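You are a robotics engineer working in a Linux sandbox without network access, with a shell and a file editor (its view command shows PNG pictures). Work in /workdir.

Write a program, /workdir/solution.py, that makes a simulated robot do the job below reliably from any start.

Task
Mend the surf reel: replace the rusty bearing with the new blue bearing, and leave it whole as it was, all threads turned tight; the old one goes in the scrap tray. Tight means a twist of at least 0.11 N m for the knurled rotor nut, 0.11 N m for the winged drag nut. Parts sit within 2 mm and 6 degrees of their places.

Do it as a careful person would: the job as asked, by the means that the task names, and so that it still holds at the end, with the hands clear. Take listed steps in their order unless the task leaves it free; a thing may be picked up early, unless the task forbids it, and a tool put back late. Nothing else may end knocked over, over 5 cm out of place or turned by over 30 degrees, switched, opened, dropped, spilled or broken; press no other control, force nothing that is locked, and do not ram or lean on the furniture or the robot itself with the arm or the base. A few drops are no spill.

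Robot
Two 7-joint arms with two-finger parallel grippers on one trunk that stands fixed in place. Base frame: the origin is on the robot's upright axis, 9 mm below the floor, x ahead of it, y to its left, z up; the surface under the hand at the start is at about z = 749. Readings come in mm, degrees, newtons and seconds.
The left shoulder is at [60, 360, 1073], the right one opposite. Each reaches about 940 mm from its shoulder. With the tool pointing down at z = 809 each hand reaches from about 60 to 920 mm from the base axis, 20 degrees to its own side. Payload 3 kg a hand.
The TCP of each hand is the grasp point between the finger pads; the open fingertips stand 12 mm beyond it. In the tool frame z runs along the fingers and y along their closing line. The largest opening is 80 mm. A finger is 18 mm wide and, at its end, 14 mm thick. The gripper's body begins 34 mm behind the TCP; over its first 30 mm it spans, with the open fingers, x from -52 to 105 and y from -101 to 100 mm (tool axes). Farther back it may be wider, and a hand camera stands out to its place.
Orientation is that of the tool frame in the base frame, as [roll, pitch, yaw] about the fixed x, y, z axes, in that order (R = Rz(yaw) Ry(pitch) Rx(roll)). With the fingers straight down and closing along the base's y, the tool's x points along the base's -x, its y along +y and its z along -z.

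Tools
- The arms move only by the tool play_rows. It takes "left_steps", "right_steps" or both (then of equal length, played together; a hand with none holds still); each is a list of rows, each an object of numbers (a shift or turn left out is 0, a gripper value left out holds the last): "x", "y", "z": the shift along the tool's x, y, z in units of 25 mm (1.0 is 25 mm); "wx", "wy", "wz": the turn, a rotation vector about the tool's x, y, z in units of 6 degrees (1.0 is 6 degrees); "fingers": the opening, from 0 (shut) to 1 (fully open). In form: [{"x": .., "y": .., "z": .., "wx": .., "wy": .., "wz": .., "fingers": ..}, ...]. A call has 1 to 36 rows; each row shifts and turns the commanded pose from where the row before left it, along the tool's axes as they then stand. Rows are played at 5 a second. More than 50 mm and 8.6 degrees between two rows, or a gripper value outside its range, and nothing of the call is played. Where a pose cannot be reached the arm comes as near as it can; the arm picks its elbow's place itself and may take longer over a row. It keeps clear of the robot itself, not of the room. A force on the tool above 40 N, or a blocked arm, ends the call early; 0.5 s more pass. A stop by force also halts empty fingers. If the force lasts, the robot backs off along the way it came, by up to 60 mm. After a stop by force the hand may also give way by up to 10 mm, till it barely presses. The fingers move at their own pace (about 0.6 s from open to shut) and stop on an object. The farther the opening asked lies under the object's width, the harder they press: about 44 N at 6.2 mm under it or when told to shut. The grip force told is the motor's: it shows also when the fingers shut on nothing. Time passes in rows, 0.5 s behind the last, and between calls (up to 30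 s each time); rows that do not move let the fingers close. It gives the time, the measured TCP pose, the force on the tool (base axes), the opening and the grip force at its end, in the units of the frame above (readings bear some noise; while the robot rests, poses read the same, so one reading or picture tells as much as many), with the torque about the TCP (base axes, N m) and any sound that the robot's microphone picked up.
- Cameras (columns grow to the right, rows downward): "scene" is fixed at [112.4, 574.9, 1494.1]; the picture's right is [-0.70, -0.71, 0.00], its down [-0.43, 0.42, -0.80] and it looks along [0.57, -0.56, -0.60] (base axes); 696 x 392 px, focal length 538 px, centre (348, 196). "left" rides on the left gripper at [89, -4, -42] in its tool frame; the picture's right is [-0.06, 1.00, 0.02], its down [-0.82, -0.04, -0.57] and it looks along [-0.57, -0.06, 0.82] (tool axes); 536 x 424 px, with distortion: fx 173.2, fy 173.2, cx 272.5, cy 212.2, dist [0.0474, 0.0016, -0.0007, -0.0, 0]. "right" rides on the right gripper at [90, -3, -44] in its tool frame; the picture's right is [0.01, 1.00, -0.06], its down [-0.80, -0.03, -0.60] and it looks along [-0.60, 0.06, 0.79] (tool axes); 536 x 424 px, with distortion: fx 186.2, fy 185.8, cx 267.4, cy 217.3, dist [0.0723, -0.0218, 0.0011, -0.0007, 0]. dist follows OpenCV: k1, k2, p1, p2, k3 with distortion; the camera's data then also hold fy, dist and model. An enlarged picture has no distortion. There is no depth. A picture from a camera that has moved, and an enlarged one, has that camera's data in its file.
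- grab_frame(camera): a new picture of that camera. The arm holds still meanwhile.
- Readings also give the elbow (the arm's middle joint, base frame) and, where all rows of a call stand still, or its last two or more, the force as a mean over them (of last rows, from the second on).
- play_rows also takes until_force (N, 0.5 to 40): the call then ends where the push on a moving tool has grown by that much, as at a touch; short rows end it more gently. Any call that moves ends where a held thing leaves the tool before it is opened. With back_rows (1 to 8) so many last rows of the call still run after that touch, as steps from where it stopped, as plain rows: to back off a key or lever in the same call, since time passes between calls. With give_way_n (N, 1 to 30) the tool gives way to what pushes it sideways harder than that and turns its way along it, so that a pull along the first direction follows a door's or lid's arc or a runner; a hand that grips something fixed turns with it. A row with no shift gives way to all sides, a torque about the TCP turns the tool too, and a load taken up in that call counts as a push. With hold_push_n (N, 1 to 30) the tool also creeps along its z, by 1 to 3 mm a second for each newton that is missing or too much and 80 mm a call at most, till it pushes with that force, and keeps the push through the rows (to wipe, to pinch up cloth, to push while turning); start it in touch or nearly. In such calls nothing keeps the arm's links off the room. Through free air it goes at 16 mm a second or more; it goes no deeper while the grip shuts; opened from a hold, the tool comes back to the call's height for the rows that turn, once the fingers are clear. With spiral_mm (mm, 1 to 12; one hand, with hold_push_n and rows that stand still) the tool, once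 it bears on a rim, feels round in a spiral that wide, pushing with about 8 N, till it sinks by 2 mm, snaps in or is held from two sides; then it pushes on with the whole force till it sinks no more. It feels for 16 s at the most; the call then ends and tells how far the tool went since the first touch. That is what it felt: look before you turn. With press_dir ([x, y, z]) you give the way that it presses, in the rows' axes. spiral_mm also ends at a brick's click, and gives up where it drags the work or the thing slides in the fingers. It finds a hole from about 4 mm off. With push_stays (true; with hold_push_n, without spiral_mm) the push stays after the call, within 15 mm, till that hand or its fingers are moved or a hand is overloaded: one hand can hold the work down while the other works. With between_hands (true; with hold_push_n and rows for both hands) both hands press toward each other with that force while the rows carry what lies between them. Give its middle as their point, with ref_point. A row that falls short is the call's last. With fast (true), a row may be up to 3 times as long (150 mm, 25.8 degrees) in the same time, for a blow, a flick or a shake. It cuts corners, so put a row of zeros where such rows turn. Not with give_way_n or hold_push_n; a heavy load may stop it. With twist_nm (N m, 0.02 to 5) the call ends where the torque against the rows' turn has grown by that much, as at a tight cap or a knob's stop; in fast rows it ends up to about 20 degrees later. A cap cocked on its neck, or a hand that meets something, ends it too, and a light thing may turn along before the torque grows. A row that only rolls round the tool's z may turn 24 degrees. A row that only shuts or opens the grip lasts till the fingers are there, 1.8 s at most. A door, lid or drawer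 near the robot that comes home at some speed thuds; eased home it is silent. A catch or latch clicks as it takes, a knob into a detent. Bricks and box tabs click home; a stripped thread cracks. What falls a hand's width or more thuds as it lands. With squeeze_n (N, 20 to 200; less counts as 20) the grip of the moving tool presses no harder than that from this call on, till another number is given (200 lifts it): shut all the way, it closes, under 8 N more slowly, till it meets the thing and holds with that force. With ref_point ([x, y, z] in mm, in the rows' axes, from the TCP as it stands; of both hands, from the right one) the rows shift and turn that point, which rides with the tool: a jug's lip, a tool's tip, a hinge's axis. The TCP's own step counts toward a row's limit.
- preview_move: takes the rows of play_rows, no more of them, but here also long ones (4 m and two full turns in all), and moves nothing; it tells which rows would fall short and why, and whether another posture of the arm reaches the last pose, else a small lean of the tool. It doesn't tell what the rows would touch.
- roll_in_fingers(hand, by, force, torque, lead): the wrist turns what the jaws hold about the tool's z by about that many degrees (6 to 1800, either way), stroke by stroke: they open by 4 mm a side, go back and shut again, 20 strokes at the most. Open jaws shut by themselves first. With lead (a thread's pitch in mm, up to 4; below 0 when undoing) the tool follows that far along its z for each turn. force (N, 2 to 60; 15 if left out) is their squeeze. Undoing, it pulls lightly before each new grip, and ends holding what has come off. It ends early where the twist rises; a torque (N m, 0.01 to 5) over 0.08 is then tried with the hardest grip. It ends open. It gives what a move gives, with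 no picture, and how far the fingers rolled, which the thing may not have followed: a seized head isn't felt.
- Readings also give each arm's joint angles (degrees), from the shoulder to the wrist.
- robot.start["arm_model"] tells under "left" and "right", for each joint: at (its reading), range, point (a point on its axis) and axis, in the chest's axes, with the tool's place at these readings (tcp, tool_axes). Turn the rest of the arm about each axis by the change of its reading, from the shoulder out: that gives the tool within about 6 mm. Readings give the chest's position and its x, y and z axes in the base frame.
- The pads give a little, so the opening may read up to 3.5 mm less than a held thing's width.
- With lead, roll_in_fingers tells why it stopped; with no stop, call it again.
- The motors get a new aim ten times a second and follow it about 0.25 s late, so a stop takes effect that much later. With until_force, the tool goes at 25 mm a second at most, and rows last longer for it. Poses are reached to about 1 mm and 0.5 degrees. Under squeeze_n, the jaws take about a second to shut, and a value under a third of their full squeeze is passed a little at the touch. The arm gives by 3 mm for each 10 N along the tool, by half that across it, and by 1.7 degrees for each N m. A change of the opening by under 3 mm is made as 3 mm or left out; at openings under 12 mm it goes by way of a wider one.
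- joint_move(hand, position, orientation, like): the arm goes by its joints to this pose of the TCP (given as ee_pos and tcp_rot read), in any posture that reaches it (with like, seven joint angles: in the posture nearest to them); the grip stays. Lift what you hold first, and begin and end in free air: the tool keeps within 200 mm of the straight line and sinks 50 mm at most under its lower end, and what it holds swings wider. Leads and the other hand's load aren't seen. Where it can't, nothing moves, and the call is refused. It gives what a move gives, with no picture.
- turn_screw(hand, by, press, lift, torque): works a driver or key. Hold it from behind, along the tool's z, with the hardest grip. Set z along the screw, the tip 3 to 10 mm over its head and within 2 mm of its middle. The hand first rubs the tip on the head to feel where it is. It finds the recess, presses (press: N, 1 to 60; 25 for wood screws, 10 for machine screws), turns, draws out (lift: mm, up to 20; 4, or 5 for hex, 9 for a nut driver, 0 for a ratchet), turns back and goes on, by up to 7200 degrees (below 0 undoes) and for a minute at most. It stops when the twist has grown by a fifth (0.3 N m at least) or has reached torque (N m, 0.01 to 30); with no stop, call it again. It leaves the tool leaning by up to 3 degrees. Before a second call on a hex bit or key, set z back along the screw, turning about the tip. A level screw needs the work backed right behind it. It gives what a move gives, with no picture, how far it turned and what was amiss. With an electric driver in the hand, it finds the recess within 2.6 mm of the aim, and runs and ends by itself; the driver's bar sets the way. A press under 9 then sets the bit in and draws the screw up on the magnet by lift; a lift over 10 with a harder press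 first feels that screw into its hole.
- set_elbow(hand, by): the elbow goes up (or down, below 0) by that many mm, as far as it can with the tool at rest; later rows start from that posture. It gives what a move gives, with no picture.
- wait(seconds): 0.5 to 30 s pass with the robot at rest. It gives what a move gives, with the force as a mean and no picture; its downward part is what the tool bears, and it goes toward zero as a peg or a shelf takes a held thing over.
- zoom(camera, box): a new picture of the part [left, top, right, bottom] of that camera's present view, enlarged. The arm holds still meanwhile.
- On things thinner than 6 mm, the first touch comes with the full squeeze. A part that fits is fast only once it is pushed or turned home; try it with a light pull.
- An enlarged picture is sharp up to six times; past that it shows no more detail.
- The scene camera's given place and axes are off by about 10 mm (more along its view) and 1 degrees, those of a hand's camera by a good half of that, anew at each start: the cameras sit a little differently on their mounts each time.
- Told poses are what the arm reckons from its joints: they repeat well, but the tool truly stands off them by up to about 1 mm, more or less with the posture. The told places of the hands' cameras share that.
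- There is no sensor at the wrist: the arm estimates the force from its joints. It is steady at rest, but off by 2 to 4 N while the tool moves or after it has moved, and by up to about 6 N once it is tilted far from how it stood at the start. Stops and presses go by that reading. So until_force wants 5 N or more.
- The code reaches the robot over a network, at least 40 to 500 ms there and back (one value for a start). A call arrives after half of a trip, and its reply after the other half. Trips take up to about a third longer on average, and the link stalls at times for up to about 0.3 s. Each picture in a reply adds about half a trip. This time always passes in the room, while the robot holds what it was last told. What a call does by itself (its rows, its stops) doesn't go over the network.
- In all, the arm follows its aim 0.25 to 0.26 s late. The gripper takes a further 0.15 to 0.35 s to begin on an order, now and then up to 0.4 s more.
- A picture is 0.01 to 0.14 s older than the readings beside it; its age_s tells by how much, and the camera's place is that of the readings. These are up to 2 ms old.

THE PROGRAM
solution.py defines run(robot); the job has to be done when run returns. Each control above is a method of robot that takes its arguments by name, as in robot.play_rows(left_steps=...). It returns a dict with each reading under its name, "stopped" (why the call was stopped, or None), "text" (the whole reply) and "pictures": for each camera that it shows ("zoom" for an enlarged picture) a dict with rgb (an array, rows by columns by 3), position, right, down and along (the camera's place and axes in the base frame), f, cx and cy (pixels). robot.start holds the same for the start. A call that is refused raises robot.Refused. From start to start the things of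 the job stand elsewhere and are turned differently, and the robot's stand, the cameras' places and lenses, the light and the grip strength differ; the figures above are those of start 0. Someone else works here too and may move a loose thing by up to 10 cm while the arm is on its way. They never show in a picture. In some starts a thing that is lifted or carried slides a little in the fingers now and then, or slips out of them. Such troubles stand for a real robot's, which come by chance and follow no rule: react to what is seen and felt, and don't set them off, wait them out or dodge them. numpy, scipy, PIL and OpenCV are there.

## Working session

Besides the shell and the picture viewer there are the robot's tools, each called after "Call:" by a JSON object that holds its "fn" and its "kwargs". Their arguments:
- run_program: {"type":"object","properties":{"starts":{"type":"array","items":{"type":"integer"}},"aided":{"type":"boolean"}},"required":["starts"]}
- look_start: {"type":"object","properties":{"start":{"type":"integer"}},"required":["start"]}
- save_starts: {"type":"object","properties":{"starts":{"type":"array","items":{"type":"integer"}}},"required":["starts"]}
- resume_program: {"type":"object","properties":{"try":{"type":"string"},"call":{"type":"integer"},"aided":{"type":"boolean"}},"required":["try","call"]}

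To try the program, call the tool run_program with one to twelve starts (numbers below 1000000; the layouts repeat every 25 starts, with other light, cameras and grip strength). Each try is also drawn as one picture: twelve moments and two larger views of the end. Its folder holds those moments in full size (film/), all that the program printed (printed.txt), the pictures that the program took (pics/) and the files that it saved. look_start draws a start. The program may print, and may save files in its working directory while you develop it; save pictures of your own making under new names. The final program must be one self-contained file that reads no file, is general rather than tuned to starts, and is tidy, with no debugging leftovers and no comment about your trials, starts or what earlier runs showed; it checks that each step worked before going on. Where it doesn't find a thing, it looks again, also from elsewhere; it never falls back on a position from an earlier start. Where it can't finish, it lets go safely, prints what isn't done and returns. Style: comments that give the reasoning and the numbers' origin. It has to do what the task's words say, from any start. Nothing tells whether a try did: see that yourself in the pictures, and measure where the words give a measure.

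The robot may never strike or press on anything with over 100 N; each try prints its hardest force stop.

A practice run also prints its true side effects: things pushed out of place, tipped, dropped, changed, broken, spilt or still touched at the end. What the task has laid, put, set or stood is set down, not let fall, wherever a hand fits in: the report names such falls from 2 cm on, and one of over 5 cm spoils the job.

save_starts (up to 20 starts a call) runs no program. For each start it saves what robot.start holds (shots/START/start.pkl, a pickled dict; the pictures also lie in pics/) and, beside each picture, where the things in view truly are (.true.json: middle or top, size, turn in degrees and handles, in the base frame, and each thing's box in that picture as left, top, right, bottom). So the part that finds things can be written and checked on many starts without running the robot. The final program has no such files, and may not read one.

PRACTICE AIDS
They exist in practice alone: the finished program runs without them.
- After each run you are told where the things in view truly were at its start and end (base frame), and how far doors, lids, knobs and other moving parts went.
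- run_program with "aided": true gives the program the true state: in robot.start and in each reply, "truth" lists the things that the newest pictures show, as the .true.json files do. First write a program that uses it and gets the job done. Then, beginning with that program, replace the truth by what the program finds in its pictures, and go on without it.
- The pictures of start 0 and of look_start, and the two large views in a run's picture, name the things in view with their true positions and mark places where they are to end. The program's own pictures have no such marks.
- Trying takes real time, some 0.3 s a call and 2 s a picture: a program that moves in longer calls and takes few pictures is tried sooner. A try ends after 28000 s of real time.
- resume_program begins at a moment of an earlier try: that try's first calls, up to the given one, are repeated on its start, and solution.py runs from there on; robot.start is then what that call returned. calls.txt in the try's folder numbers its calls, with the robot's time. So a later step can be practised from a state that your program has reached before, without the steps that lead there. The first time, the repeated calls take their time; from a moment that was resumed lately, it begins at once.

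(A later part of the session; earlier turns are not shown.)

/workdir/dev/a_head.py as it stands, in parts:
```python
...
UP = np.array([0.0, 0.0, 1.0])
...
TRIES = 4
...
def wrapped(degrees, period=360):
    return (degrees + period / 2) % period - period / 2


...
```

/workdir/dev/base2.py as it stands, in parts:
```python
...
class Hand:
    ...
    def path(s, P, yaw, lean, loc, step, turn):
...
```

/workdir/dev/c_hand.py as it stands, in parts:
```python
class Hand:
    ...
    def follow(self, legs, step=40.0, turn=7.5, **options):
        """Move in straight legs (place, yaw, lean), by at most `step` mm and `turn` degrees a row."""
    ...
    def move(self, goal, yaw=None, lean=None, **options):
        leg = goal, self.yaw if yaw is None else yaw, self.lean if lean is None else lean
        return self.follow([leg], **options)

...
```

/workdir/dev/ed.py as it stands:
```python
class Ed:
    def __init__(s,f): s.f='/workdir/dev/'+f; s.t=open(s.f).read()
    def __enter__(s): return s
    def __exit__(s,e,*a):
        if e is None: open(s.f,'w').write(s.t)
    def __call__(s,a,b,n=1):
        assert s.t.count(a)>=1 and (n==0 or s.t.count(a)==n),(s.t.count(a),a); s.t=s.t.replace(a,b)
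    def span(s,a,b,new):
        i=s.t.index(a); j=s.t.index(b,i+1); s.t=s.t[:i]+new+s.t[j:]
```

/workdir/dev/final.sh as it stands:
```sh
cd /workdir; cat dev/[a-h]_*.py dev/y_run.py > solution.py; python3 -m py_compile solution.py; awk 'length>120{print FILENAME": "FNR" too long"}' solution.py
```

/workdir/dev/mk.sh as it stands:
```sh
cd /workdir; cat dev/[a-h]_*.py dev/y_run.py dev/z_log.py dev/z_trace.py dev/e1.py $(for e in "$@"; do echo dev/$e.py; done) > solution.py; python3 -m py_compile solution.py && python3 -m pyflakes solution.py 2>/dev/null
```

```bash
cd /workdir; cat dev/g_bench.py
```

```text
def hand_hull(opening):
    """Points on the underside of the fingers, palm, side box, camera and wrist, in tool axes."""
    gap = opening / 2
    slabs = [(-9, 9, gap, gap + 14, 12), (-12, 12, gap, gap + 26, -15), (-34, 34, 0, 101, -34),
             (-52, -34, 0, 45, -40), (34, 105, 0, 26, -36), (-55, 55, 0, 55, -130)]
    return np.array([(x, side * y, z) for x0, x1, y0, y1, z in slabs for side in (1, -1)
                     for x in np.linspace(x0, x1, 2 + int((x1 - x0) / 15))
                     for y in np.linspace(y0, y1, 2 + int((y1 - y0) / 15))])


def clearance(points, posts):
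    """The least distance of the points from upright cylinders (x, y, top, radius)."""
    aside = np.linalg.norm(points[:, None, :2] - posts[:, :2], axis=-1) - posts[:, 3]
    return np.maximum(aside, points[:, None, 2] - posts[:, 2]).min()


def busy_cells(view, cells):
    """Where the table isn't bare: any edge in the picture, or no picture."""
    shade = np.log(cv2.GaussianBlur(view.colours(cells), (0, 0), 1.0) + 20)
    edges = np.hypot(*np.gradient(shade, axis=(0, 1))).max(-1)
    return ~(edges < max(0.028, 5 * np.nanpercentile(edges, 25)))


def changed_pixels(before, now):
    """How much each pixel differs between two pictures from one place, soft shadows and a pixel's shift aside."""
    shades = [np.log(cv2.GaussianBlur(view.rgb, (0, 0), 0.7) + 40) for view in (before, now)]
    old, new = (shade - cv2.GaussianBlur(shade, (0, 0), 2) for shade in shades)
    return abs(new - np.clip(new, cv2.erode(old, None), cv2.dilate(old, None))).mean(-1)


class Bench:
    """The table round the reel: finding things on it, picking them up and setting them down.
    The first of the hands works; the other helps with what lies beyond its reach."""

    def __init__(self, hands, axis, facing, parts):
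        self.hands, self.hand = hands, hands[0]
        self.axis, self.facing, self.parts = axis, facing, parts
        self.tray = self.held = None
        self.cells = self.room = self.first_survey = None

    def near_reel(self, behind, left):
        return self.axis + behind * heading(self.facing) + left * heading(self.facing + 90)

    def posts(self, but):
        """Everything known to stand on the table, as cylinders for `clearance`."""
        things = [(self.near_reel(behind, left) + top * UP, radius) for behind, left, top, radius in (
            (0, 0, SHAFT_TOP, 5), (0, 0, NECK_TOP, 25), (55, 0, 80, 25), (97, 0, 112, 22),  # shaft, body, stem, post
            (45, 58, 45, 21), (5, 0, 6, 53), (65, 0, 6, 53))]  # crank, base plate
        for part in self.parts:
            if part is but:
                continue
            if part.place is None:
                things.append((self.axis + (part.seat + part.shape.height) * UP, part.shape.radius + 2))
            else:
                points = part.placed(part.shape.points) - part.place
                things.append((part.place + points[:, 2].max() * UP, np.hypot(*points.T[:2]).max()))
        if self.tray is not None:
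            rim = np.linspace(self.tray, np.roll(self.tray, 1, axis=0), 9).reshape(-1, 3)
            things += [(point + 22 * UP, 6) for point in 0.9 * rim + 0.1 * self.tray.mean(0)]
        return np.array([(*top, radius) for top, radius in things])

    # ----- Moving -----

    def use(self, hand):
        """Go on with this hand. At first it learns the table's colour, since each camera has its own cast."""
        if hand is not self.hand:
            self.rise()
            self.hand.stand_aside()
            self.hand = hand
        if hand.white is None:
            bare = self.near_reel(-200, 40 * hand.sign)
            self.look_down(bare, 260)
            hand.white = np.median(hand.close_up(bare, 90).rgb, (0, 1))

    def hand_for(self, place, rather=None):
        """The hand that reaches the place; if both do, the preferred or else the working one."""
        tcp = at_height(place, self.axis[2] + CRUISE + 12)
        able = [hand for hand in (rather or self.hands[0], *self.hands) if hand.reaches(tcp, attitude(0))]
        return able[0] if able else min(self.hands, key=lambda hand: np.linalg.norm(tcp - hand.shoulder))

    def rise(self):
        hand = self.hand
        hand.move(at_height(hand.aim, max(hand.aim[2], self.axis[2] + CRUISE)))

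    def travel(self, goal, yaw, lean=0.0, point=None, opening=None):
        """Up, across above the reel, and down to the goal; False if it doesn't get there."""
        hand = self.hand
        point = hand.point if point is None else np.array(point, float)
        cruise = self.axis[2] + CRUISE
        above = at_height(goal, max(goal[2], cruise)) - attitude(yaw, lean) @ point
        step = 16 if hand.load else 40  # a part that slips from a hurrying hand is flung far
        for attempt in range(3):
            if hand.wound_up or attempt == 2:
                hand.unwind(cruise + 70 - (hand.axes @ point)[2])  # on the way the tool may sink by 50 mm
            hand.point = TCP  # a straight line of the TCP stays in reach, one of the point may not
            top = at_height(hand.aim, max(hand.aim[2], cruise - (hand.axes @ point)[2]))
            legs = [(top, hand.yaw, hand.lean)] * 2 if top[2] > hand.aim[2] + 1 else []
            if abs(lean - hand.lean) > 10:  # turning while it leans would take the wrist out of reach
                legs += [(hand.towards(top), hand.yaw, 0), (hand.towards(above), yaw, 0)]
            arrived = hand.follow(legs + [(above, yaw, lean)], step)
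            hand.point = point
            if arrived and not (hand.wound_up and attempt == 0):
                if opening is not None:
                    hand.open(opening)
                if goal[2] < cruise and not hand.feel(goal, force=12, step=5):
                    return False
                hand.drop_drift()
                return True
        return False

    # ----- Looking -----

    def look_down(self, place, height, yaw=0.0):
        return self.travel(self.hand.towards(place + height * UP), yaw, point=TIPS)

    def look_round(self, target, radius, side=0):
        """Two close views from opposite sides. What is left of the camera's error cancels between them."""
        hand = self.hand
        first, second = sorted(hand.yaws(side - 180, side), key=lambda yaw: abs(yaw - hand.yaw))
        self.look_down(target, max(128, self.axis[2] + CRUISE - target[2]), first)
        view = hand.close_up(target, radius)
        hand.roll(second - hand.yaw)
        return [view, hand.close_up(target, radius)]

    def survey(self):
        """Look over the table from in front of the reel and note how much bare room each spot has."""
        self.look_down(self.near_reel(-140, 0), 350)
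        view = self.hand.picture()
        self.cells = level_grid(self.axis, 400, 2.5)
        bare = ~busy_cells(view, self.cells)
        self.room = 2.5 * cv2.distanceTransform(bare.astype(np.uint8), cv2.DIST_L2, 5)
        self.first_survey = self.first_survey or view
        return view

    def patches(self, near, yaw, count=None):
        """Take the camera over the table patch by patch, the nearest first."""
        places = [self.near_reel(*offset) for offset in product((-240, -90, 60), range(-450, 451, 150))]
        for place in sorted(places, key=lambda place: np.linalg.norm(place - near))[:count]:
            if self.look_down(place, 260, yaw * self.hand.sign):
                yield place

    def likely_places(self, part):
        """Where the part was left; then where the table has changed and no other part accounts for that."""
        if part.place is not None:
            yield part.place
        self.use(self.hands[0])
        view = self.survey()
        change = changed_pixels(self.first_survey, view)
        known = [np.vstack([self.axis + 40 * spokes(12) + height * UP for height in (84, 176)])]  # the reel's head
        known += [each.placed(each.shape.points) for each in self.parts if each is not part and each.place is not None]
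        for points, thickness in product(known, (cv2.FILLED, 7)):
            cv2.drawContours(change, [cv2.convexHull(np.int32(view.project(points)))], 0, 0, thickness)
        cells = level_grid(self.near_reel(-50, 0), 350, 2.5)[32:-32]  # beyond, the robot sees itself
        change = np.nan_to_num(view.colours(cells + part.shape.height / 2 * UP, change))
        change = cv2.GaussianBlur(change, (0, 0), part.shape.radius / 3.5) * math.sqrt(part.shape.radius)
        for _ in range(6):
            if change.max() > 0.07:  # parts give 0.09 to 0.45, what hasn't moved mostly under 0.05
                place = cells[np.unravel_index(change.argmax(), change.shape)]
                change[np.linalg.norm(cells - place, axis=-1) < part.shape.radius + 20] = 0
                yield place

    def likenesses(self, part):
        """Whatever looks like the part: first nearby and lying as it did, then anywhere, from another side."""
        near = self.near_reel(-60, 0) if part.place is None else part.place
        for yaw, count, lies in ((0, 12, None if part is self.held else [part.lie]), (-90, None, None)):
            for patch in self.patches(near, yaw, count):
                view = self.hand.close_up(patch, 110)
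                found = [part.shape.spot([view], patch + 71 * heading(a), 52, lies)[2:] for a in range(45, 360, 90)]
                yield from (guess for (score,), (guess,) in sorted(found, key=lambda each: -each[0][0]) if score > 0.25)

    def sight(self, part, guess):
        """How well a close look at the guess matches the part, and its place, angle and lie by that."""
        guess, shape, posts = at_height(guess, self.axis[2]), part.shape, self.posts(part)

        def unhidden(side):
            eyes = np.outer((1, -1), heading(side * self.hand.sign)) * CAMERA[0] + (CRUISE + 54) * UP
            return min(clearance(guess + np.linspace(0.1 * eyes, eyes, 12).reshape(-1, 3), posts), shape.radius)

        views = self.look_round(guess + shape.height / 2 * UP, shape.radius + 28, max((0, 45, 90), key=unhidden))
        lie, angle, scores, (one, other) = shape.spot(views, guess, 28)
        score, raised = min(scores.mean(), 1.5 * scores.min()), 0.0
        if self.hand.fix.any():  # calibrated views differ only where it lies higher, as on the base plate
            base = views[1].eye - views[0].eye
            share = (one - other) @ base / (base @ base)
            raised = share * (views[0].eye[2] - guess[2] - shape.height / 2)
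            if not -4 < raised < 12 or np.linalg.norm(one - other - share * base) > 4:
                score = 0.0
        return score, (one + other) / 2 + raised * (raised > 2.8) * UP, angle, lie

    def locate(self, part, hand=None):
        """Find the part, wherever it has rolled or been moved to. Another reel lies in pieces
        on this table, so a fair match counts only at a likely place."""
        for guesses, best in ((self.likely_places(part), FAIR), (self.likenesses(part), GOOD)):
            found = None
            for guess in guesses:
                self.use(self.hand_for(guess, hand))
                score, *pose = self.sight(part, guess)
                if score > best:
                    best, found = score, (self.hand, *pose)
                if score > GOOD:
                    break
            if found:
                finder, part.place, part.angle, part.lie = found
                return self.use(finder)
        raise Stuck(f"the {part.name} wasn't found")

    def locate_tray(self):
        """Look closely where the tray was last seen; if it isn't there, search the table."""
        if self.sight_tray(spot_tray(self.survey(), self.axis, 450) if self.tray is None else self.tray):
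            return
        for patch in self.patches(self.axis, 0):
            if self.sight_tray(spot_tray(self.hand.picture(), patch, 250)):
                return
        raise Stuck("the scrap tray wasn't found")

    def sight_tray(self, corners):
        if corners is None:
            return False
        self.look_down(corners.mean(0), 220)
        self.tray = spot_tray(self.hand.picture(), corners.mean(0), 200)
        return self.tray is not None

    # ----- Choosing a grip -----

    def usual_grips(self, part):
        """The grip that puts the part on the reel, at every yaw that the wrist allows, the easiest first."""
        low, high = self.hand.yaws(-180, 90)
        if part.grip.lean:
            yaws = self.hand.side_yaw(part.place) + np.array([0, 15, -15, 30, -30])
        else:
            yaws = wrapped(part.angle) + np.arange(-360, 361, 15 if part.shape.round else 180)
            yaws = sorted((yaw for yaw in yaws if low <= yaw <= high), key=abs)
        return [(yaw, part.grip) for yaw in yaws]

    def waist_grips(self, part):
        """Grips for a part that has fallen over or lies hemmed in. The hand is upright, or leans by 24 degrees,
        which is as far as the camera clears the table; tipping back from there stands the part up.
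        With the camera raised it can lean by 45 degrees, and so reach 146 mm farther out."""
        hand, shape, tilt = self.hand, part.shape, part.lie[0]
        height, width, offset = part.waist
        waists = part.placed(np.array([(0, y, height - shape.height / 2) for y in {offset, -offset}]))
        waists = waists[waists[:, 2] > waists[:, 2].max() - 5]
        low, high = hand.yaws(-180, 90)
        for waist, turn, lean in product(waists, range(-360, 361, 180 if offset else 15), (24, 0, -45)):
            yaw = wrapped(part.angle) + turn
            if not low <= yaw <= high or lean and abs(wrapped(yaw + 180 * (lean < 0) - hand.outward(waist))) > 125:
                continue  # the wrist doesn't bend back so far that the fingers point at the robot
            by_waist = tilt % 180 == 0 or turn % 180 == 0
            by_faces = shape.round and turn % 90 == 0
            across = width if by_waist else shape.height if by_faces else 0
            opening = min((across or math.hypot(width, shape.height)) + 11, 80)
            either_way = tilt == 180 or shape.round and UPSIDE_DOWN not in shape.lies
            rights = bool(tilt and lean > 0 and by_waist and (either_way or turn % 360 == 180))
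            axes = attitude(yaw, lean)
            tcp = waist - 6 * axes[:, 2]  # any deeper and the palm meets the spool
            tcp[2] = max(tcp[2], part.place[2] + 0.8 - (hand_hull(0) @ axes[2]).min())
            liking = 20 * rights - abs(lean) / 8 - 15 * (not across)
            yield liking, yaw, Grip(tuple(axes.T @ (part.place - tcp)), 0, opening, lean, rights)

    def roominess(self, foot, yaw, grip, posts):
        """Merit of a grip by the room that it leaves the hand; far below 0 where the hand would meet something."""
        axes = attitude(yaw, grip.lean)
        tcp = foot - axes @ grip.foot
        if not self.hand.reaches(tcp, axes):
            return -500
        free = clearance(tcp + hand_hull(grip.opening) @ axes.T, posts)
        beside = foot - self.cells[0, 0] + np.outer((1, -1), heading(yaw + 90)) * (grip.opening / 2 + 17)
        i, j = np.clip(np.round(beside[:, :2] / 2.5).astype(int), 0, len(self.room) - 1).T
        return min(15, free, 8 * free - 16) + min(*self.room[i, j], 5) / 2

    def best_grip(self, part, failed):
        """The usual grip if there is room for it, else one that stands the part up, else one that gets it out."""
        posts = self.posts(part)
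        usual = [] if part.lie[0] else self.usual_grips(part)
        choices = [(30 - n / 8, *each) for n, each in enumerate(usual)] + list(self.waist_grips(part))

        def merit(choice):
            liking, yaw, grip = choice
            failures = sum(abs(yaw - other) < 25 for other, lean in failed if lean == grip.lean)
            return liking + self.roominess(part.place, yaw, grip, posts) - 18 * failures

        return max(choices, key=merit)[1:]

    def free_spot(self, part, taker, yaw, lean):
        """The nearest bare spot in front of the reel, with its yaw, where the held part can be left for `taker`."""
        hand = self.hand
        spots, room = self.cells[::4, ::4].reshape(-1, 3), self.room[::4, ::4].ravel()
        ahead = (self.axis - spots) @ heading(self.facing)
        needs = max(part.shape.radius, part.grip.opening / 2 + 14) + 10  # a finger is 14 mm thick
        spots = spots[(room > needs) & (ahead > 100) & (ahead < 290)]  # nearer, the palm would meet the reel
        posts, hull = self.posts(part), hand_hull(hand.load.opening)
        cost = np.linalg.norm((spots - self.near_reel(-120, 40 * taker.sign)) * (2, 1, 0), axis=1)  # shun the edge
        for other in self.parts:  # beside a tall part the palm couldn't come down for a flat one
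            if other.place is not None and part.shape.height > other.shape.height + 32:
                cost += 4 * np.maximum(130 - np.linalg.norm(spots - other.place, axis=1), 0)
        for spot in spots[np.argsort(cost)]:
            yaw = hand.side_yaw(spot) if lean < -5 else yaw
            axes = attitude(yaw, lean)
            tcp = spot - axes @ hand.point
            if (hand.reaches(tcp + CRUISE * UP, axes) and hand.reaches(tcp, axes)
                    and self.hand_for(spot, taker) is taker
                    and clearance(spot[None], posts) > needs + 12 and clearance(tcp + hull @ axes.T, posts) > 12):
                return spot, yaw
        raise Stuck(f"there is no room on the table for the {part.name}")

    # ----- Handling -----

    def pick(self, part, foot, yaw, grip=None, squeeze=200):
        """Grip the part whose foot is there; the hand's point is then that foot."""
        hand, grip = self.hand, grip or part.grip
        fingertips = ((hand_hull(0) - grip.foot) @ attitude(0, grip.lean)[2]).min()
        above = foot + UP * (np.ptp(part.shape.points @ turned(0, *part.lie)[2]) + 5 - fingertips)
        if not self.travel(above, yaw, grip.lean, grip.foot, grip.opening):
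            return False
        hand.settle(above, 0.6)
        if not hand.feel(foot, force=10) and hand.place[2] > foot[2] + 1.5:
            return False
        hand.settle(foot, 0.6)
        if not hand.grip(grip.width, squeeze) and grip.width or hand.width < 3:
            hand.open(grip.opening)
            return False
        # The jaws centre it between them; along them it stays where it stood.
        hand.point = np.where((1, 0, 1), hand.axes.T @ (foot - hand.tcp), hand.point)
        self.held, hand.load = part, replace(grip, width=hand.width)
        return True

    def lower(self, part, spot, yaw, lean=0.0):
        """Stand the held part on the spot and let go of it; False, still holding it, if something is in the way."""
        hand = self.hand
        if self.travel(spot + 12 * UP, yaw, lean):
            part.place = spot  # even if it slips now
            hand.feel(spot - UP, force=8, step=2)
        if hand.place[2] > spot[2] + 8:
            return False
        part.place, part.angle, self.held = spot, yaw, None
        hand.open(hand.load.opening)
        return True

    def set_down(self, part, taker, yaw=0.0, lean=None):
        lean = self.hand.lean if lean is None else lean
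        for _ in range(TRIES):
            spot, yaw = self.free_spot(part, taker, yaw, lean)
            if self.lower(part, spot, yaw, lean):
                return
            self.room[np.linalg.norm(self.cells - spot, axis=-1) < 80] = 0  # something has been put there
        raise Stuck(f"the {part.name} can't be set down")

    def stand_up(self, part, taker):
        """Set the part, just gripped by its waist, down in the open and as nearly upright as the table lets the
        hand lean; it tips the rest of the way. From any other grip, only turn it to suit one that rights it."""
        hand, tilt = self.hand, part.lie[0]
        if not hand.load.rights:
            turn = hand.yaw - part.angle if tilt % 180 and not hand.load.lean else 180
            yaw = hand.sign * wrapped(hand.sign * turn - 225)
            return self.set_down(part, taker, np.clip(yaw, *hand.yaws(-180, 90)))
        body = (part.placed(part.shape.points) - hand.tcp) @ hand.axes
        for lean in range(max(24 - tilt, -60), 25):
            up = attitude(0, lean)[2]
            lowest = min((body @ up).min(), (hand_hull(0) @ up).min() - 2)
            if (body @ up).min() - lowest < 8:
                break
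        self.rise()
        hand.point = body.mean(0) + up * (lowest - body.mean(0) @ up)
        self.set_down(part, taker, -45 * hand.sign, lean)

    def fetch(self, part, taker):
        """Get the part into the taker's usual grip; if it lies too far off, the other hand brings it nearer."""
        failed = []
        for _ in range(3 * TRIES):
            self.locate(part, taker)
            yaw, grip = self.best_grip(part, failed)
            ready = grip is part.grip and self.hand is taker
            if not ready:
                self.survey()
            with suppress(Slipped):
                if not (self.pick(part, part.place, yaw, grip) and self.hand.feel(self.hand.aim + 12 * UP, force=12)):
                    self.hand.open(grip.opening)
                    failed.append((yaw, grip.lean))
                    if len(failed) == 2:
                        self.take_stock(part)
                    continue
                if ready:
                    return
                failed = []
                if grip is part.grip:
                    self.set_down(part, taker)
                else:
                    self.stand_up(part, taker)
        raise Stuck(f"the {part.name} can't be picked up")

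    def take_stock(self, but):
        """Find everything anew, as something may have been moved into the hand's way."""
        for part in self.parts:
            if part.place is not None and part is not but:
                self.locate(part)
        self.locate_tray()
        self.survey()

    def scrap(self, part):
        """Stand the part in the middle of the tray, whose floor is 4 mm up; done when it is seen in there."""
        for _ in range(TRIES):
            self.locate(part)
            self.locate_tray()
            if cv2.pointPolygonTest(self.tray[:, :2].astype(np.float32), tuple(part.place[:2]), True) > 3:
                return self.use(self.hands[0])
            floor = self.tray.mean(0) + 4 * UP
            hand = self.hand_for(floor)
            self.fetch(part, hand)
            posts = self.posts(part)
            yaw, _ = max(self.usual_grips(part), key=lambda each: round(self.roominess(floor, *each, posts) / 4))
            with suppress(Slipped):
                if not self.lower(part, floor, yaw):
                    self.set_down(part, hand)
        raise Stuck(f"the {part.name} isn't in the scrap tray")
```

```bash
cd /workdir; cat dev/d_fit.py dev/e_reel.py dev/f_part.py; cat dev/e11.py; cat dev/e1.py
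```

```text
def spokes(count):
    angles = np.arange(count) * 2 * math.pi / count
    return np.stack([np.cos(angles), np.sin(angles), np.zeros(count)], -1)


def level_grid(middle, reach, pitch):
    steps = np.arange(-round(reach / pitch), round(reach / pitch) + 1) * pitch
    x, y = np.meshgrid(steps, steps, indexing="ij")
    return middle + np.stack([x, y, np.zeros_like(x)], -1)


def rim_pixels(view, middle, radius, wall, span, step=0):
    """Edge pixels within `span` mm of the outline of an upright disc whose top is at `middle`,
    and how far under that top each lies: where the wall faces the camera the outline is its foot.
    `step` is +1 or -1 where it's known to get brighter or darker outwards."""
    outward = spokes(120)
    drop = np.where(outward @ (view.eye - middle) > radius, wall, 0.0)
    offsets = np.linspace(-span, span, 2 * round(span / 0.08) + 1)
    points = (middle - drop[:, None] * UP)[:, None] + outward[:, None] * (radius + offsets)[:, None]
    slope = np.gradient(cv2.GaussianBlur(view.colours(points), (0, 1), 2.0), axis=1)
    strength = np.nan_to_num(step * slope.sum(-1) if step else np.linalg.norm(slope, axis=-1))
    best = np.clip(strength.argmax(1), 1, len(offsets) - 2)
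    before, peak, after = (strength[np.arange(len(best)), best + k] for k in (-1, 0, 1))
    clear = (peak > np.maximum(before, after)) & (peak > 0.3 * np.median(peak))
    between = 0.5 * (after - before) / np.maximum(2 * peak - before - after, 1e-6)  # the parabola's top
    found = radius + offsets[best] + between * (offsets[1] - offsets[0])
    return view.project(middle - drop[:, None] * UP + outward * found[:, None])[clear], drop[clear]


def rim_misfit(view, pixels, drop, middle, radius):
    return np.linalg.norm((view.on_level(pixels, middle[2] - drop) - middle)[:, :2], axis=1) - radius


def spot_flange(view, guess, reach):
    """Middle of the spool's pale flange round the black drag nut, and how well it matches (0 to 1).
    The camera and the table may each be a centimetre or two off, so it may look up to 15 % larger or smaller."""
    grid = level_grid(guess, reach + 34, 0.5)
    grey = view.colours(grid).mean(-1)
    grey = np.nan_to_num(grey, nan=np.nanmedian(grey))
    found = []
    for size in np.linspace(0.85, 1.15, 7):
        radius = np.linalg.norm(level_grid(TCP, 30 * size, 0.5), axis=-1) / size
        pattern = np.select([radius < 17, radius < 27.5], [0.0, 1.0], 0.35).astype(np.float32)
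        _, match, _, (j, i) = cv2.minMaxLoc(cv2.matchTemplate(grey, pattern, cv2.TM_CCOEFF_NORMED))
        found.append((grid[i + len(pattern) // 2, j + len(pattern) // 2], match))
    return max(found, key=lambda each: each[1])


def ramp(value, low, high):
    return np.clip(np.nan_to_num((value - low) / (high - low)), 0, 1)


def reel_likeness(view, feet):
    """How much the picture looks like the whole reel standing at each of these places (0 to 1):
    orange skirt, teal line, pale flange, black nut."""
    toward = (view.eye - feet) * (1, 1, 0)
    toward /= np.linalg.norm(toward, axis=-1, keepdims=True) + 1e-6
    aside = np.cross(UP, toward)

    def band(radius, height, angles):
        ways = [toward * math.cos(a) + aside * math.sin(a) for a in np.radians(angles)]
        return np.array([view.colours(feet + radius * way + height * UP) for way in ways]) + 4

    skirt, line = band(28, 124, (-30, 0, 30)), band(25, 146, (-30, 0, 30))
    flange, nut = band(23, 157, (-100, -50, 0, 50, 100)), band(8, 162, (0, 120, 240))
    orange = ramp((skirt[..., 0] - skirt[..., 1:].max(-1)) / skirt.sum(-1), 0.05, 0.18).mean(0)
    teal = ramp(np.minimum(line[..., 1] - line[..., 0], 3 * (line[..., 1] - 0.9 * line[..., 2]))
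                / line.sum(-1), 0.02, 0.12).mean(0)
    ring = ramp(flange.min(-1) / nut.max(-1).mean(0), 1.1, 2.0).mean(0)
    return ((orange + 0.1) * (teal + 0.3) * (ring + 0.1) / 1.573).astype(np.float32)


def reel_candidates(views):
    """Likely places of the reel's foot, the best first. The cameras disagree by a
    centimetre or two, so each one's evidence is spread that far before they are added."""
    feet = level_grid(np.array([600.0, 0.0, TABLE]), 480, 4)
    maps = [reel_likeness(view, feet) for view in views]
    votes = sum(cv2.GaussianBlur(cv2.dilate(m, np.ones((7, 7))), (0, 0), 2.5) for m in maps)
    found = []
    while len(found) < 3 and votes.max() > 0.3:
        best = np.unravel_index(votes.argmax(), votes.shape)
        found.append(feet[best])
        votes[np.linalg.norm(feet - feet[best], axis=-1) < 70] = 0
    return found


def calibrate(views, guess):
    """The hand camera's error, and the middles of the spool's flange and of the drag nut's disc.
    Both rims must come out at one place from every view."""
    spread = np.repeat([6.0, 0.6], 3)  # how far the told camera pose may be off
    pixels = [view.project(spot_flange(view, guess, 30)[0]) for view in views]

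    def middles_apart(q):
        for view in views:
            view.correct(q[:6])
        return np.concatenate([(view.on_level(pixel, q[8]) - q[6:])[:2] for view, pixel in zip(views, pixels)]
                              + [q[:6] / spread, (q[8:] - guess[2]) / 20])

    def rims_apart(q):
        misfits = [0.1 * q[:6] / spread]
        for view, (flange, nut) in zip(views, rims):
            view.correct(q[:6])
            misfits += [rim_misfit(view, *flange, q[6:9], q[12]), rim_misfit(view, *nut, q[9:12], q[13])]
        return np.concatenate(misfits)

    q = least_squares(middles_apart, np.r_[np.zeros(6), guess]).x
    q = np.r_[q, q[6:] + 5.5 * UP, 27.3, 16.9]
    for span in (3.0, 1.5, 0.8):
        rims = []
        for view in views:
            view.correct(q[:6])
            edge, drop = rim_pixels(view, q[6:9], q[12], 1.0, span, -1)
            far = drop == 0  # the flange's near side shows two edges close together
            rims.append(((edge[far], drop[far]), rim_pixels(view, q[9:12], q[13], 4.6, span, +1)))
        fit = least_squares(rims_apart, q, loss="cauchy", f_scale=span / 4)
        q = fit.x
    rims_apart(q)
    return q[:6], q[6:9], q[9:12], float(np.median(abs(fit.fun)))


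def rotor_angle(views, foot):
    """Direction of the rotor's bail. The dark tops of its two arms give the angle, the bright wire the side."""
    ring = spokes(16)
    arms = np.vstack([ring * (6.0, 3.1, 0) + (0, side * 35.0, 56) for side in (1, -1)])
    outward = 0.8 * np.vstack([ring, ring])
    wire = np.array([heading(a) for a in range(-70, 71, 5)])

    def brightness(points, angle):
        return np.array([np.log(view.colours(foot + points @ turned(angle, 0).T).mean(-1) + 10) for view in views])

    def arm_edges(angle):
        tops = brightness(arms - outward, angle)
        step = brightness(arms + outward, angle) - tops
        uneven = abs(tops - np.nanmedian(tops))  # the flat tops have one shade, the arms' rounded sides don't
        return np.nansum(np.minimum(np.maximum(step, -0.5 * step), 0.5) - 0.3 * uneven)

    def wire_gleam(angle):
        inside, on, outside = (brightness(wire * r + (51 + 5 * wire[:, :1]) * UP, angle) for r in (36.5, 38.7, 41))
        return np.nansum(np.minimum(abs(on - inside), 0.3) + np.minimum(abs(on - outside), 0.3))

    angles = np.arange(-90, 90, 0.5)
    scores = np.array([arm_edges(angle) for angle in angles])
    angle = angles[sum(np.roll(scores, k) for k in range(-2, 3)).argmax()]
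    return float(max((angle, angle + 180), key=wire_gleam))


# How well a pixel has a colour (0 to 1), given as shares of the bare table's red, green and blue.
# The limits leave room for shade and for the colours' own scatter.

def blue(r, g, b):
    return ramp((b - r) / (b + r), 0.12, 0.28) * ramp(b / g, 1.1, 1.3)


def teal(r, g, b):
    return ramp(g / r, 1.05, 1.3) * ramp(g / b, 0.85, 0.95)


def red(r, g, b):
    return ramp(r / np.maximum(g, b), 1.5, 2.0)


def orange(r, g, b):
    return ramp(r / g, 1.1, 1.35) * ramp(r / b, 1.3, 1.8)


def rusty(r, g, b):
    return ramp(r / g, 1.1, 1.28) * ramp(r / g, 2.4, 2.0) * ramp(g / b, 0.85, 1.0) * ramp(g, 0.78, 0.62)


def brass(r, g, b):
    return ramp(g / b, 1.15, 1.5) * ramp(r / g, 1.55, 1.35) * ramp(r / g, 0.85, 0.95)


def pale(r, g, b):
    return ramp(np.min([r, g, b], 0) / np.max([r, g, b], 0), 0.58, 0.74) * ramp(g, 0.42, 0.68)


def black(r, g, b):
    return ramp(np.max([r, g, b], 0), 0.85, 0.65)


def edge_field(image, faint):
    """Edges as complex numbers of twice their direction, so that either sign counts. All that are stronger
    than `faint` count alike: steel on the grey table has next to no contrast."""
    along_x, along_y = np.gradient(cv2.GaussianBlur(image, (0, 0), 0.8), axis=(0, 1))
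    edges = np.nan_to_num(((along_x + 1j * along_y) ** 2).sum(-1))
    return edges / (abs(edges) + faint ** 2)


def summed(values, weights):
    return cv2.filter2D(values.astype(np.float32), -1, weights.astype(np.float32), borderType=cv2.BORDER_CONSTANT)


class Shape:
    """A part as a set of tubes: colour, inner and outer radius, bottom and top, and for
    those that aren't whole, from which x to which. `lies` are the ways it comes to rest on a table."""

    def __init__(self, *tubes, lies=(UPRIGHT, ON_EDGE), ribs=0):
        self.lies, self.colours = lies, [tube[0] for tube in tubes]
        self.radius, self.height = (max(tube[k] for tube in tubes) for k in (2, 4))
        self.round = all(len(tube) == 5 for tube in tubes)
        self.pitch = max(0.5, self.radius / 35)  # mm a pixel of its drawings
        grain = self.pitch / 1.8  # fine enough to leave no pixel empty
        layers = np.outer(np.linspace(0, self.height, math.ceil(self.height / grain) + 1), UP)
        grid = (level_grid(TCP, self.radius, grain).reshape(-1, 1, 3) + layers).reshape(-1, 3)
        measures = np.hypot(grid[:, 0], grid[:, 1]), grid[:, 2], grid[:, 0]
        points, faces = [], []
        for n, (_, *limits) in enumerate(tubes):
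            depths = np.array([(measures[k // 2] - limit) * (-1) ** k for k, limit in enumerate(limits)])
            skin = abs(depths.min(0) - grain / 2) < 0.51 * grain
            points.append(grid[skin] - self.height / 2 * UP)
            faces.append(6 * n + depths[:, skin].argmin(0))
        self.points, self.faces = np.vstack(points), np.concatenate(faces)
        outer_wall = self.faces == 6 * len(tubes) - 5
        self.ribs = 3 * (outer_wall & (np.sin(ribs * np.angle(self.points @ (1, 1j, 0))) > 0))

    def rest_height(self, lie):
        """How high its middle is when it touches the table."""
        return -(self.points @ turned(0, *lie)[2]).min()

    def drawings(self, eye, lie, angles):
        """Which of its faces shows where (255 for none), seen from `eye` and drawn on the level of its middle."""
        points = self.points @ turned(0, *lie).T
        order = np.argsort(points[:, 2])  # what is higher is drawn later
        points, faces = points[order], (self.faces + self.ribs * (lie == ON_EDGE))[order]
        scale = eye[2] / (eye[2] - points[:, 2])
        spread, shift = points @ (1, 1j, 0) * scale, eye @ (1, 1j, 0) * (1 - scale)
        for angle in np.radians(angles):
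            flat = (spread * np.exp(1j * angle) + shift) / self.pitch
            cells = np.round([flat.real, flat.imag]).astype(int)
            half = abs(cells).max() + 3
            drawing = np.full((2 * half + 1, 2 * half + 1), 255, np.uint8)
            drawing[tuple(cells + half)] = faces
            yield drawing

    def matches(self, view, guess, reach, lie, angles):
        """For each angle, how well the picture shows it within `reach` of the guess (0 to 1), and where.
        Its lines must be there both along and across it, or any straight edge would pass for a ring on edge."""
        middle = self.rest_height(lie) * UP
        places = level_grid(guess, reach + self.radius + self.height / 2 + 2, self.pitch)
        image = view.colours(places + middle)
        edges = edge_field(np.log(image + 20), 0.03)
        shares = np.moveaxis((cv2.GaussianBlur(image, (0, 0), 0.8) + 4) / (view.white + 4), -1, 0)
        tints = [colour(*shares) for colour in self.colours]
        in_reach = abs(places - guess).max(-1) < reach
        for angle, drawing in zip(angles, self.drawings(view.eye - guess - middle, lie, angles)):
            lines = edge_field((drawing[..., None] == np.unique(drawing)).astype(np.float32), 0.4)
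            across = (lines * np.exp(-2j * math.radians(angle))).real > 0
            fits = [np.maximum(summed(edges.real, some.real) + summed(edges.imag, some.imag), 0) / abs(some).sum()
                    for some in lines * abs(lines) * [across, ~across]]
            walls = (drawing % 6 < 2) == (lie[0] % 180 == 0)  # these are in shade, or mirror the table
            trust = (drawing < 255) * np.where(walls, 0.25, 1)
            colour = sum(summed(tint, trust * (drawing // 6 == n)) for n, tint in enumerate(tints)) / trust.sum()
            score = np.sqrt(fits[0] * fits[1]) * colour ** 2 * in_reach
            i, j = np.unravel_index(score.argmax(), score.shape)
            peak = np.s_[max(i - 3, 0):i + 4, max(j - 3, 0):j + 4]
            weights = np.maximum(score[peak] - 0.8 * score[i, j], 1e-12)
            yield score[i, j], *np.tensordot(weights, places[peak], 2) / weights.sum()

    def spot(self, views, guess, reach, lies=None):
        """How it lies and points by all the views, and each view's score and place for that."""
        def best(lie, angles, guesses, within):
            angles = [0] if self.round and lie[0] % 180 == 0 else angles
            found = np.array([list(self.matches(*each, within, lie, angles)) for each in zip(views, guesses)])
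            k = found[..., 0].sum(0).argmax()
            return lie, float(angles[k]), found[:, k, 0], found[:, k, 1:]

        def refined(lie):
            _, angle, _, places = best(lie, range(0, 360, 12), [guess] * len(views), reach)
            return best(lie, angle + np.arange(-7, 8), places, 4)

        # Upright and upside down, a ring has the same outline, and the lines inside it are faint.
        return max(map(refined, lies or self.lies),
                   key=lambda found: found[2].sum() * (1.25 if self.round and found[0] == UPSIDE_DOWN else 1))


def spot_tray(view, guess, reach):
    """Corners of the yellow tray (100 by 80 mm, its rim 22 mm up), or None."""
    grid = level_grid(guess, reach, 2)
    r, g, b = np.moveaxis(view.colours(grid + 20 * UP) + 4, -1, 0)
    mask = cv2.morphologyEx(np.uint8((r > 1.8 * b) & (g > 0.61 * r)), cv2.MORPH_CLOSE, np.ones((3, 3)))
    for outline in cv2.findContours(mask, cv2.RETR_EXTERNAL, cv2.CHAIN_APPROX_SIMPLE)[0]:
        box = cv2.minAreaRect(outline)
        if abs(2 * np.sort(box[1]) - (80, 100)).sum() < 35 and cv2.contourArea(outline) > 0.7 * np.prod(box[1]):
            return np.array([grid[0, 0] + (2 * i, 2 * j, 0) for j, i in cv2.boxPoints(box)])
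    return None


VAR=[(59,20)]*2
def run(robot):
    job=auto(robot,'083_start*/state07') or auto(robot,'092_start*/state16');h=job.hand;foot=job.on_axis(84)
    def ang(): return rotor_angle(job.bench.look_round(job.on_axis(140), 48), foot)
    a=ang()
    for k,(z,sq) in enumerate(VAR):
        turn=35*h.sign if abs(a-job.bench.facing)<17 else -35*h.sign
        g=job.by_arm(np.sign(heading(a+turn/2 + 90) @ (h.shoulder - foot)));g=replace(g,foot=(0,g.foot[1],z))
        ok=job.bench.pick(job.rotor,foot,a,g,sq);w=h.width;F=h.read('contact_force');h.load=None
        h.follow([(h.aim,a-turn/5,0),(h.aim,a+turn,0)],turn=7.5);s=f"w {w} {h.width} dF {h.read('contact_force')-F} err {h.place-h.aim}";h.open(16)
        b=ang();print(z,sq,ok,s,'asked',turn,'got',b-a,flush=True);a=b
def _dump(job,k):
    b=job.bench
    _pk.dump(dict(k=k,calls=_S['calls'],job={a:v for a,v in vars(job).items() if isinstance(v,(float,int,np.ndarray))},
      parts={a:dict(place=v.place,angle=v.angle,lie=v.lie) for a,v in vars(job).items() if isinstance(v,Part)},
      hands=[(h.side,h.fix,h.yaw,h.lean,h.point,h.first_pose,{**h.first_picture,'rgb':None}) for h in job.hands],facing=b.facing,tray=b.tray),open('state%02d.pk'%k,'wb'))
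_steps=Repair.steps;_OUT=[];_FROM=[0,99]
def steps(job):
    _S['job']=job
    def wrap(k,name,step):
        def g():
            _LOG['tag']='%02d '%k+name.split()[-1];_t('=====',k,name);t=job.hands[0].reply['clock'];step();_dump(job,k+1)
            _OUT.append('%d:%.0f'%(k,job.bench.hand.reply['clock']-t))
            if k==1: print('axis',job.axis,'slack %.2f'%job.slack,job.bench.facing,job.hand.side)
        return name,g
    return [wrap(k,*s) for k,s in enumerate(_steps(job))][_FROM[0]:_FROM[1]]
Repair.steps=steps
_run=run
def run(robot):
    _run(_Robot(robot));print(*_OUT)
_ns=Repair.nut_stroke
def nut_stroke(job,a,b,lean,z,**o):
    r=_ns(job,a,b,lean,z,**o)
    if abs(lean)>=50:
        t=_truth(job) if job.robot.start.get('truth') else {}
        _S.setdefault('wr',[]).append('%s%s'%('.' if not r[1] else '*%.0f'%abs(job.hand.yaw-a),''.join('[%.0f]'%v['yaw'] for k,v in t.items() if 'rotor nut' in k)))
    return r
Repair.nut_stroke=nut_stroke
_wn=Repair.wrench_nut
def wrench_nut(job,*tw):
    r=_wn(job,*tw);print('wrench',*_S.pop('wr'),'yaw %.0f'%job.hand.yaw,job.hand.read('joint angles').round());return r
Repair.wrench_nut=wrench_nut
```

```bash
cd /workdir; mkdir -p dev/old/v6; cp dev/[a-h]_*.py dev/old/v6/; python3 - <<'E'
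import sys
sys.path.insert(0,'/workdir/dev')
from ed import Ed
with Ed('h_job.py') as e:
    e('''It spins freely, but may bind at first, so the grip is a light one that slides rather than forces it."""''',
      '''It may bind on its seat, so it is lifted a little meanwhile, in a grip that slides rather than forces it."""''')
    e('''        for _ in range(TRIES + 3):
            error = wrapped(rotor_angle''','''        for _ in range(3 * TRIES):
            error = wrapped(rotor_angle''')
    e('''                with suppress(Slipped):
                    hand.move(hand.aim, halfway + turn / 2, turn=4)
''','''                lifted = hand.aim + 2 * UP
                with suppress(Slipped):
                    hand.follow([(lifted, yaw, 0) for yaw in (hand.yaw, hand.yaw, halfway + turn / 2)], turn=4)
''')
E
sh dev/final.sh; sh dev/mk.sh; ls; ls tries | tail -5; df -h /workdir | tail -1
```

```text
__pycache__
dev
lay.py
pics
runs
shots
solution.py
start0
trace.txt
/dev/vda        252G   10G   72G  13% /ls: cannot access 'tries': No such file or directory
```

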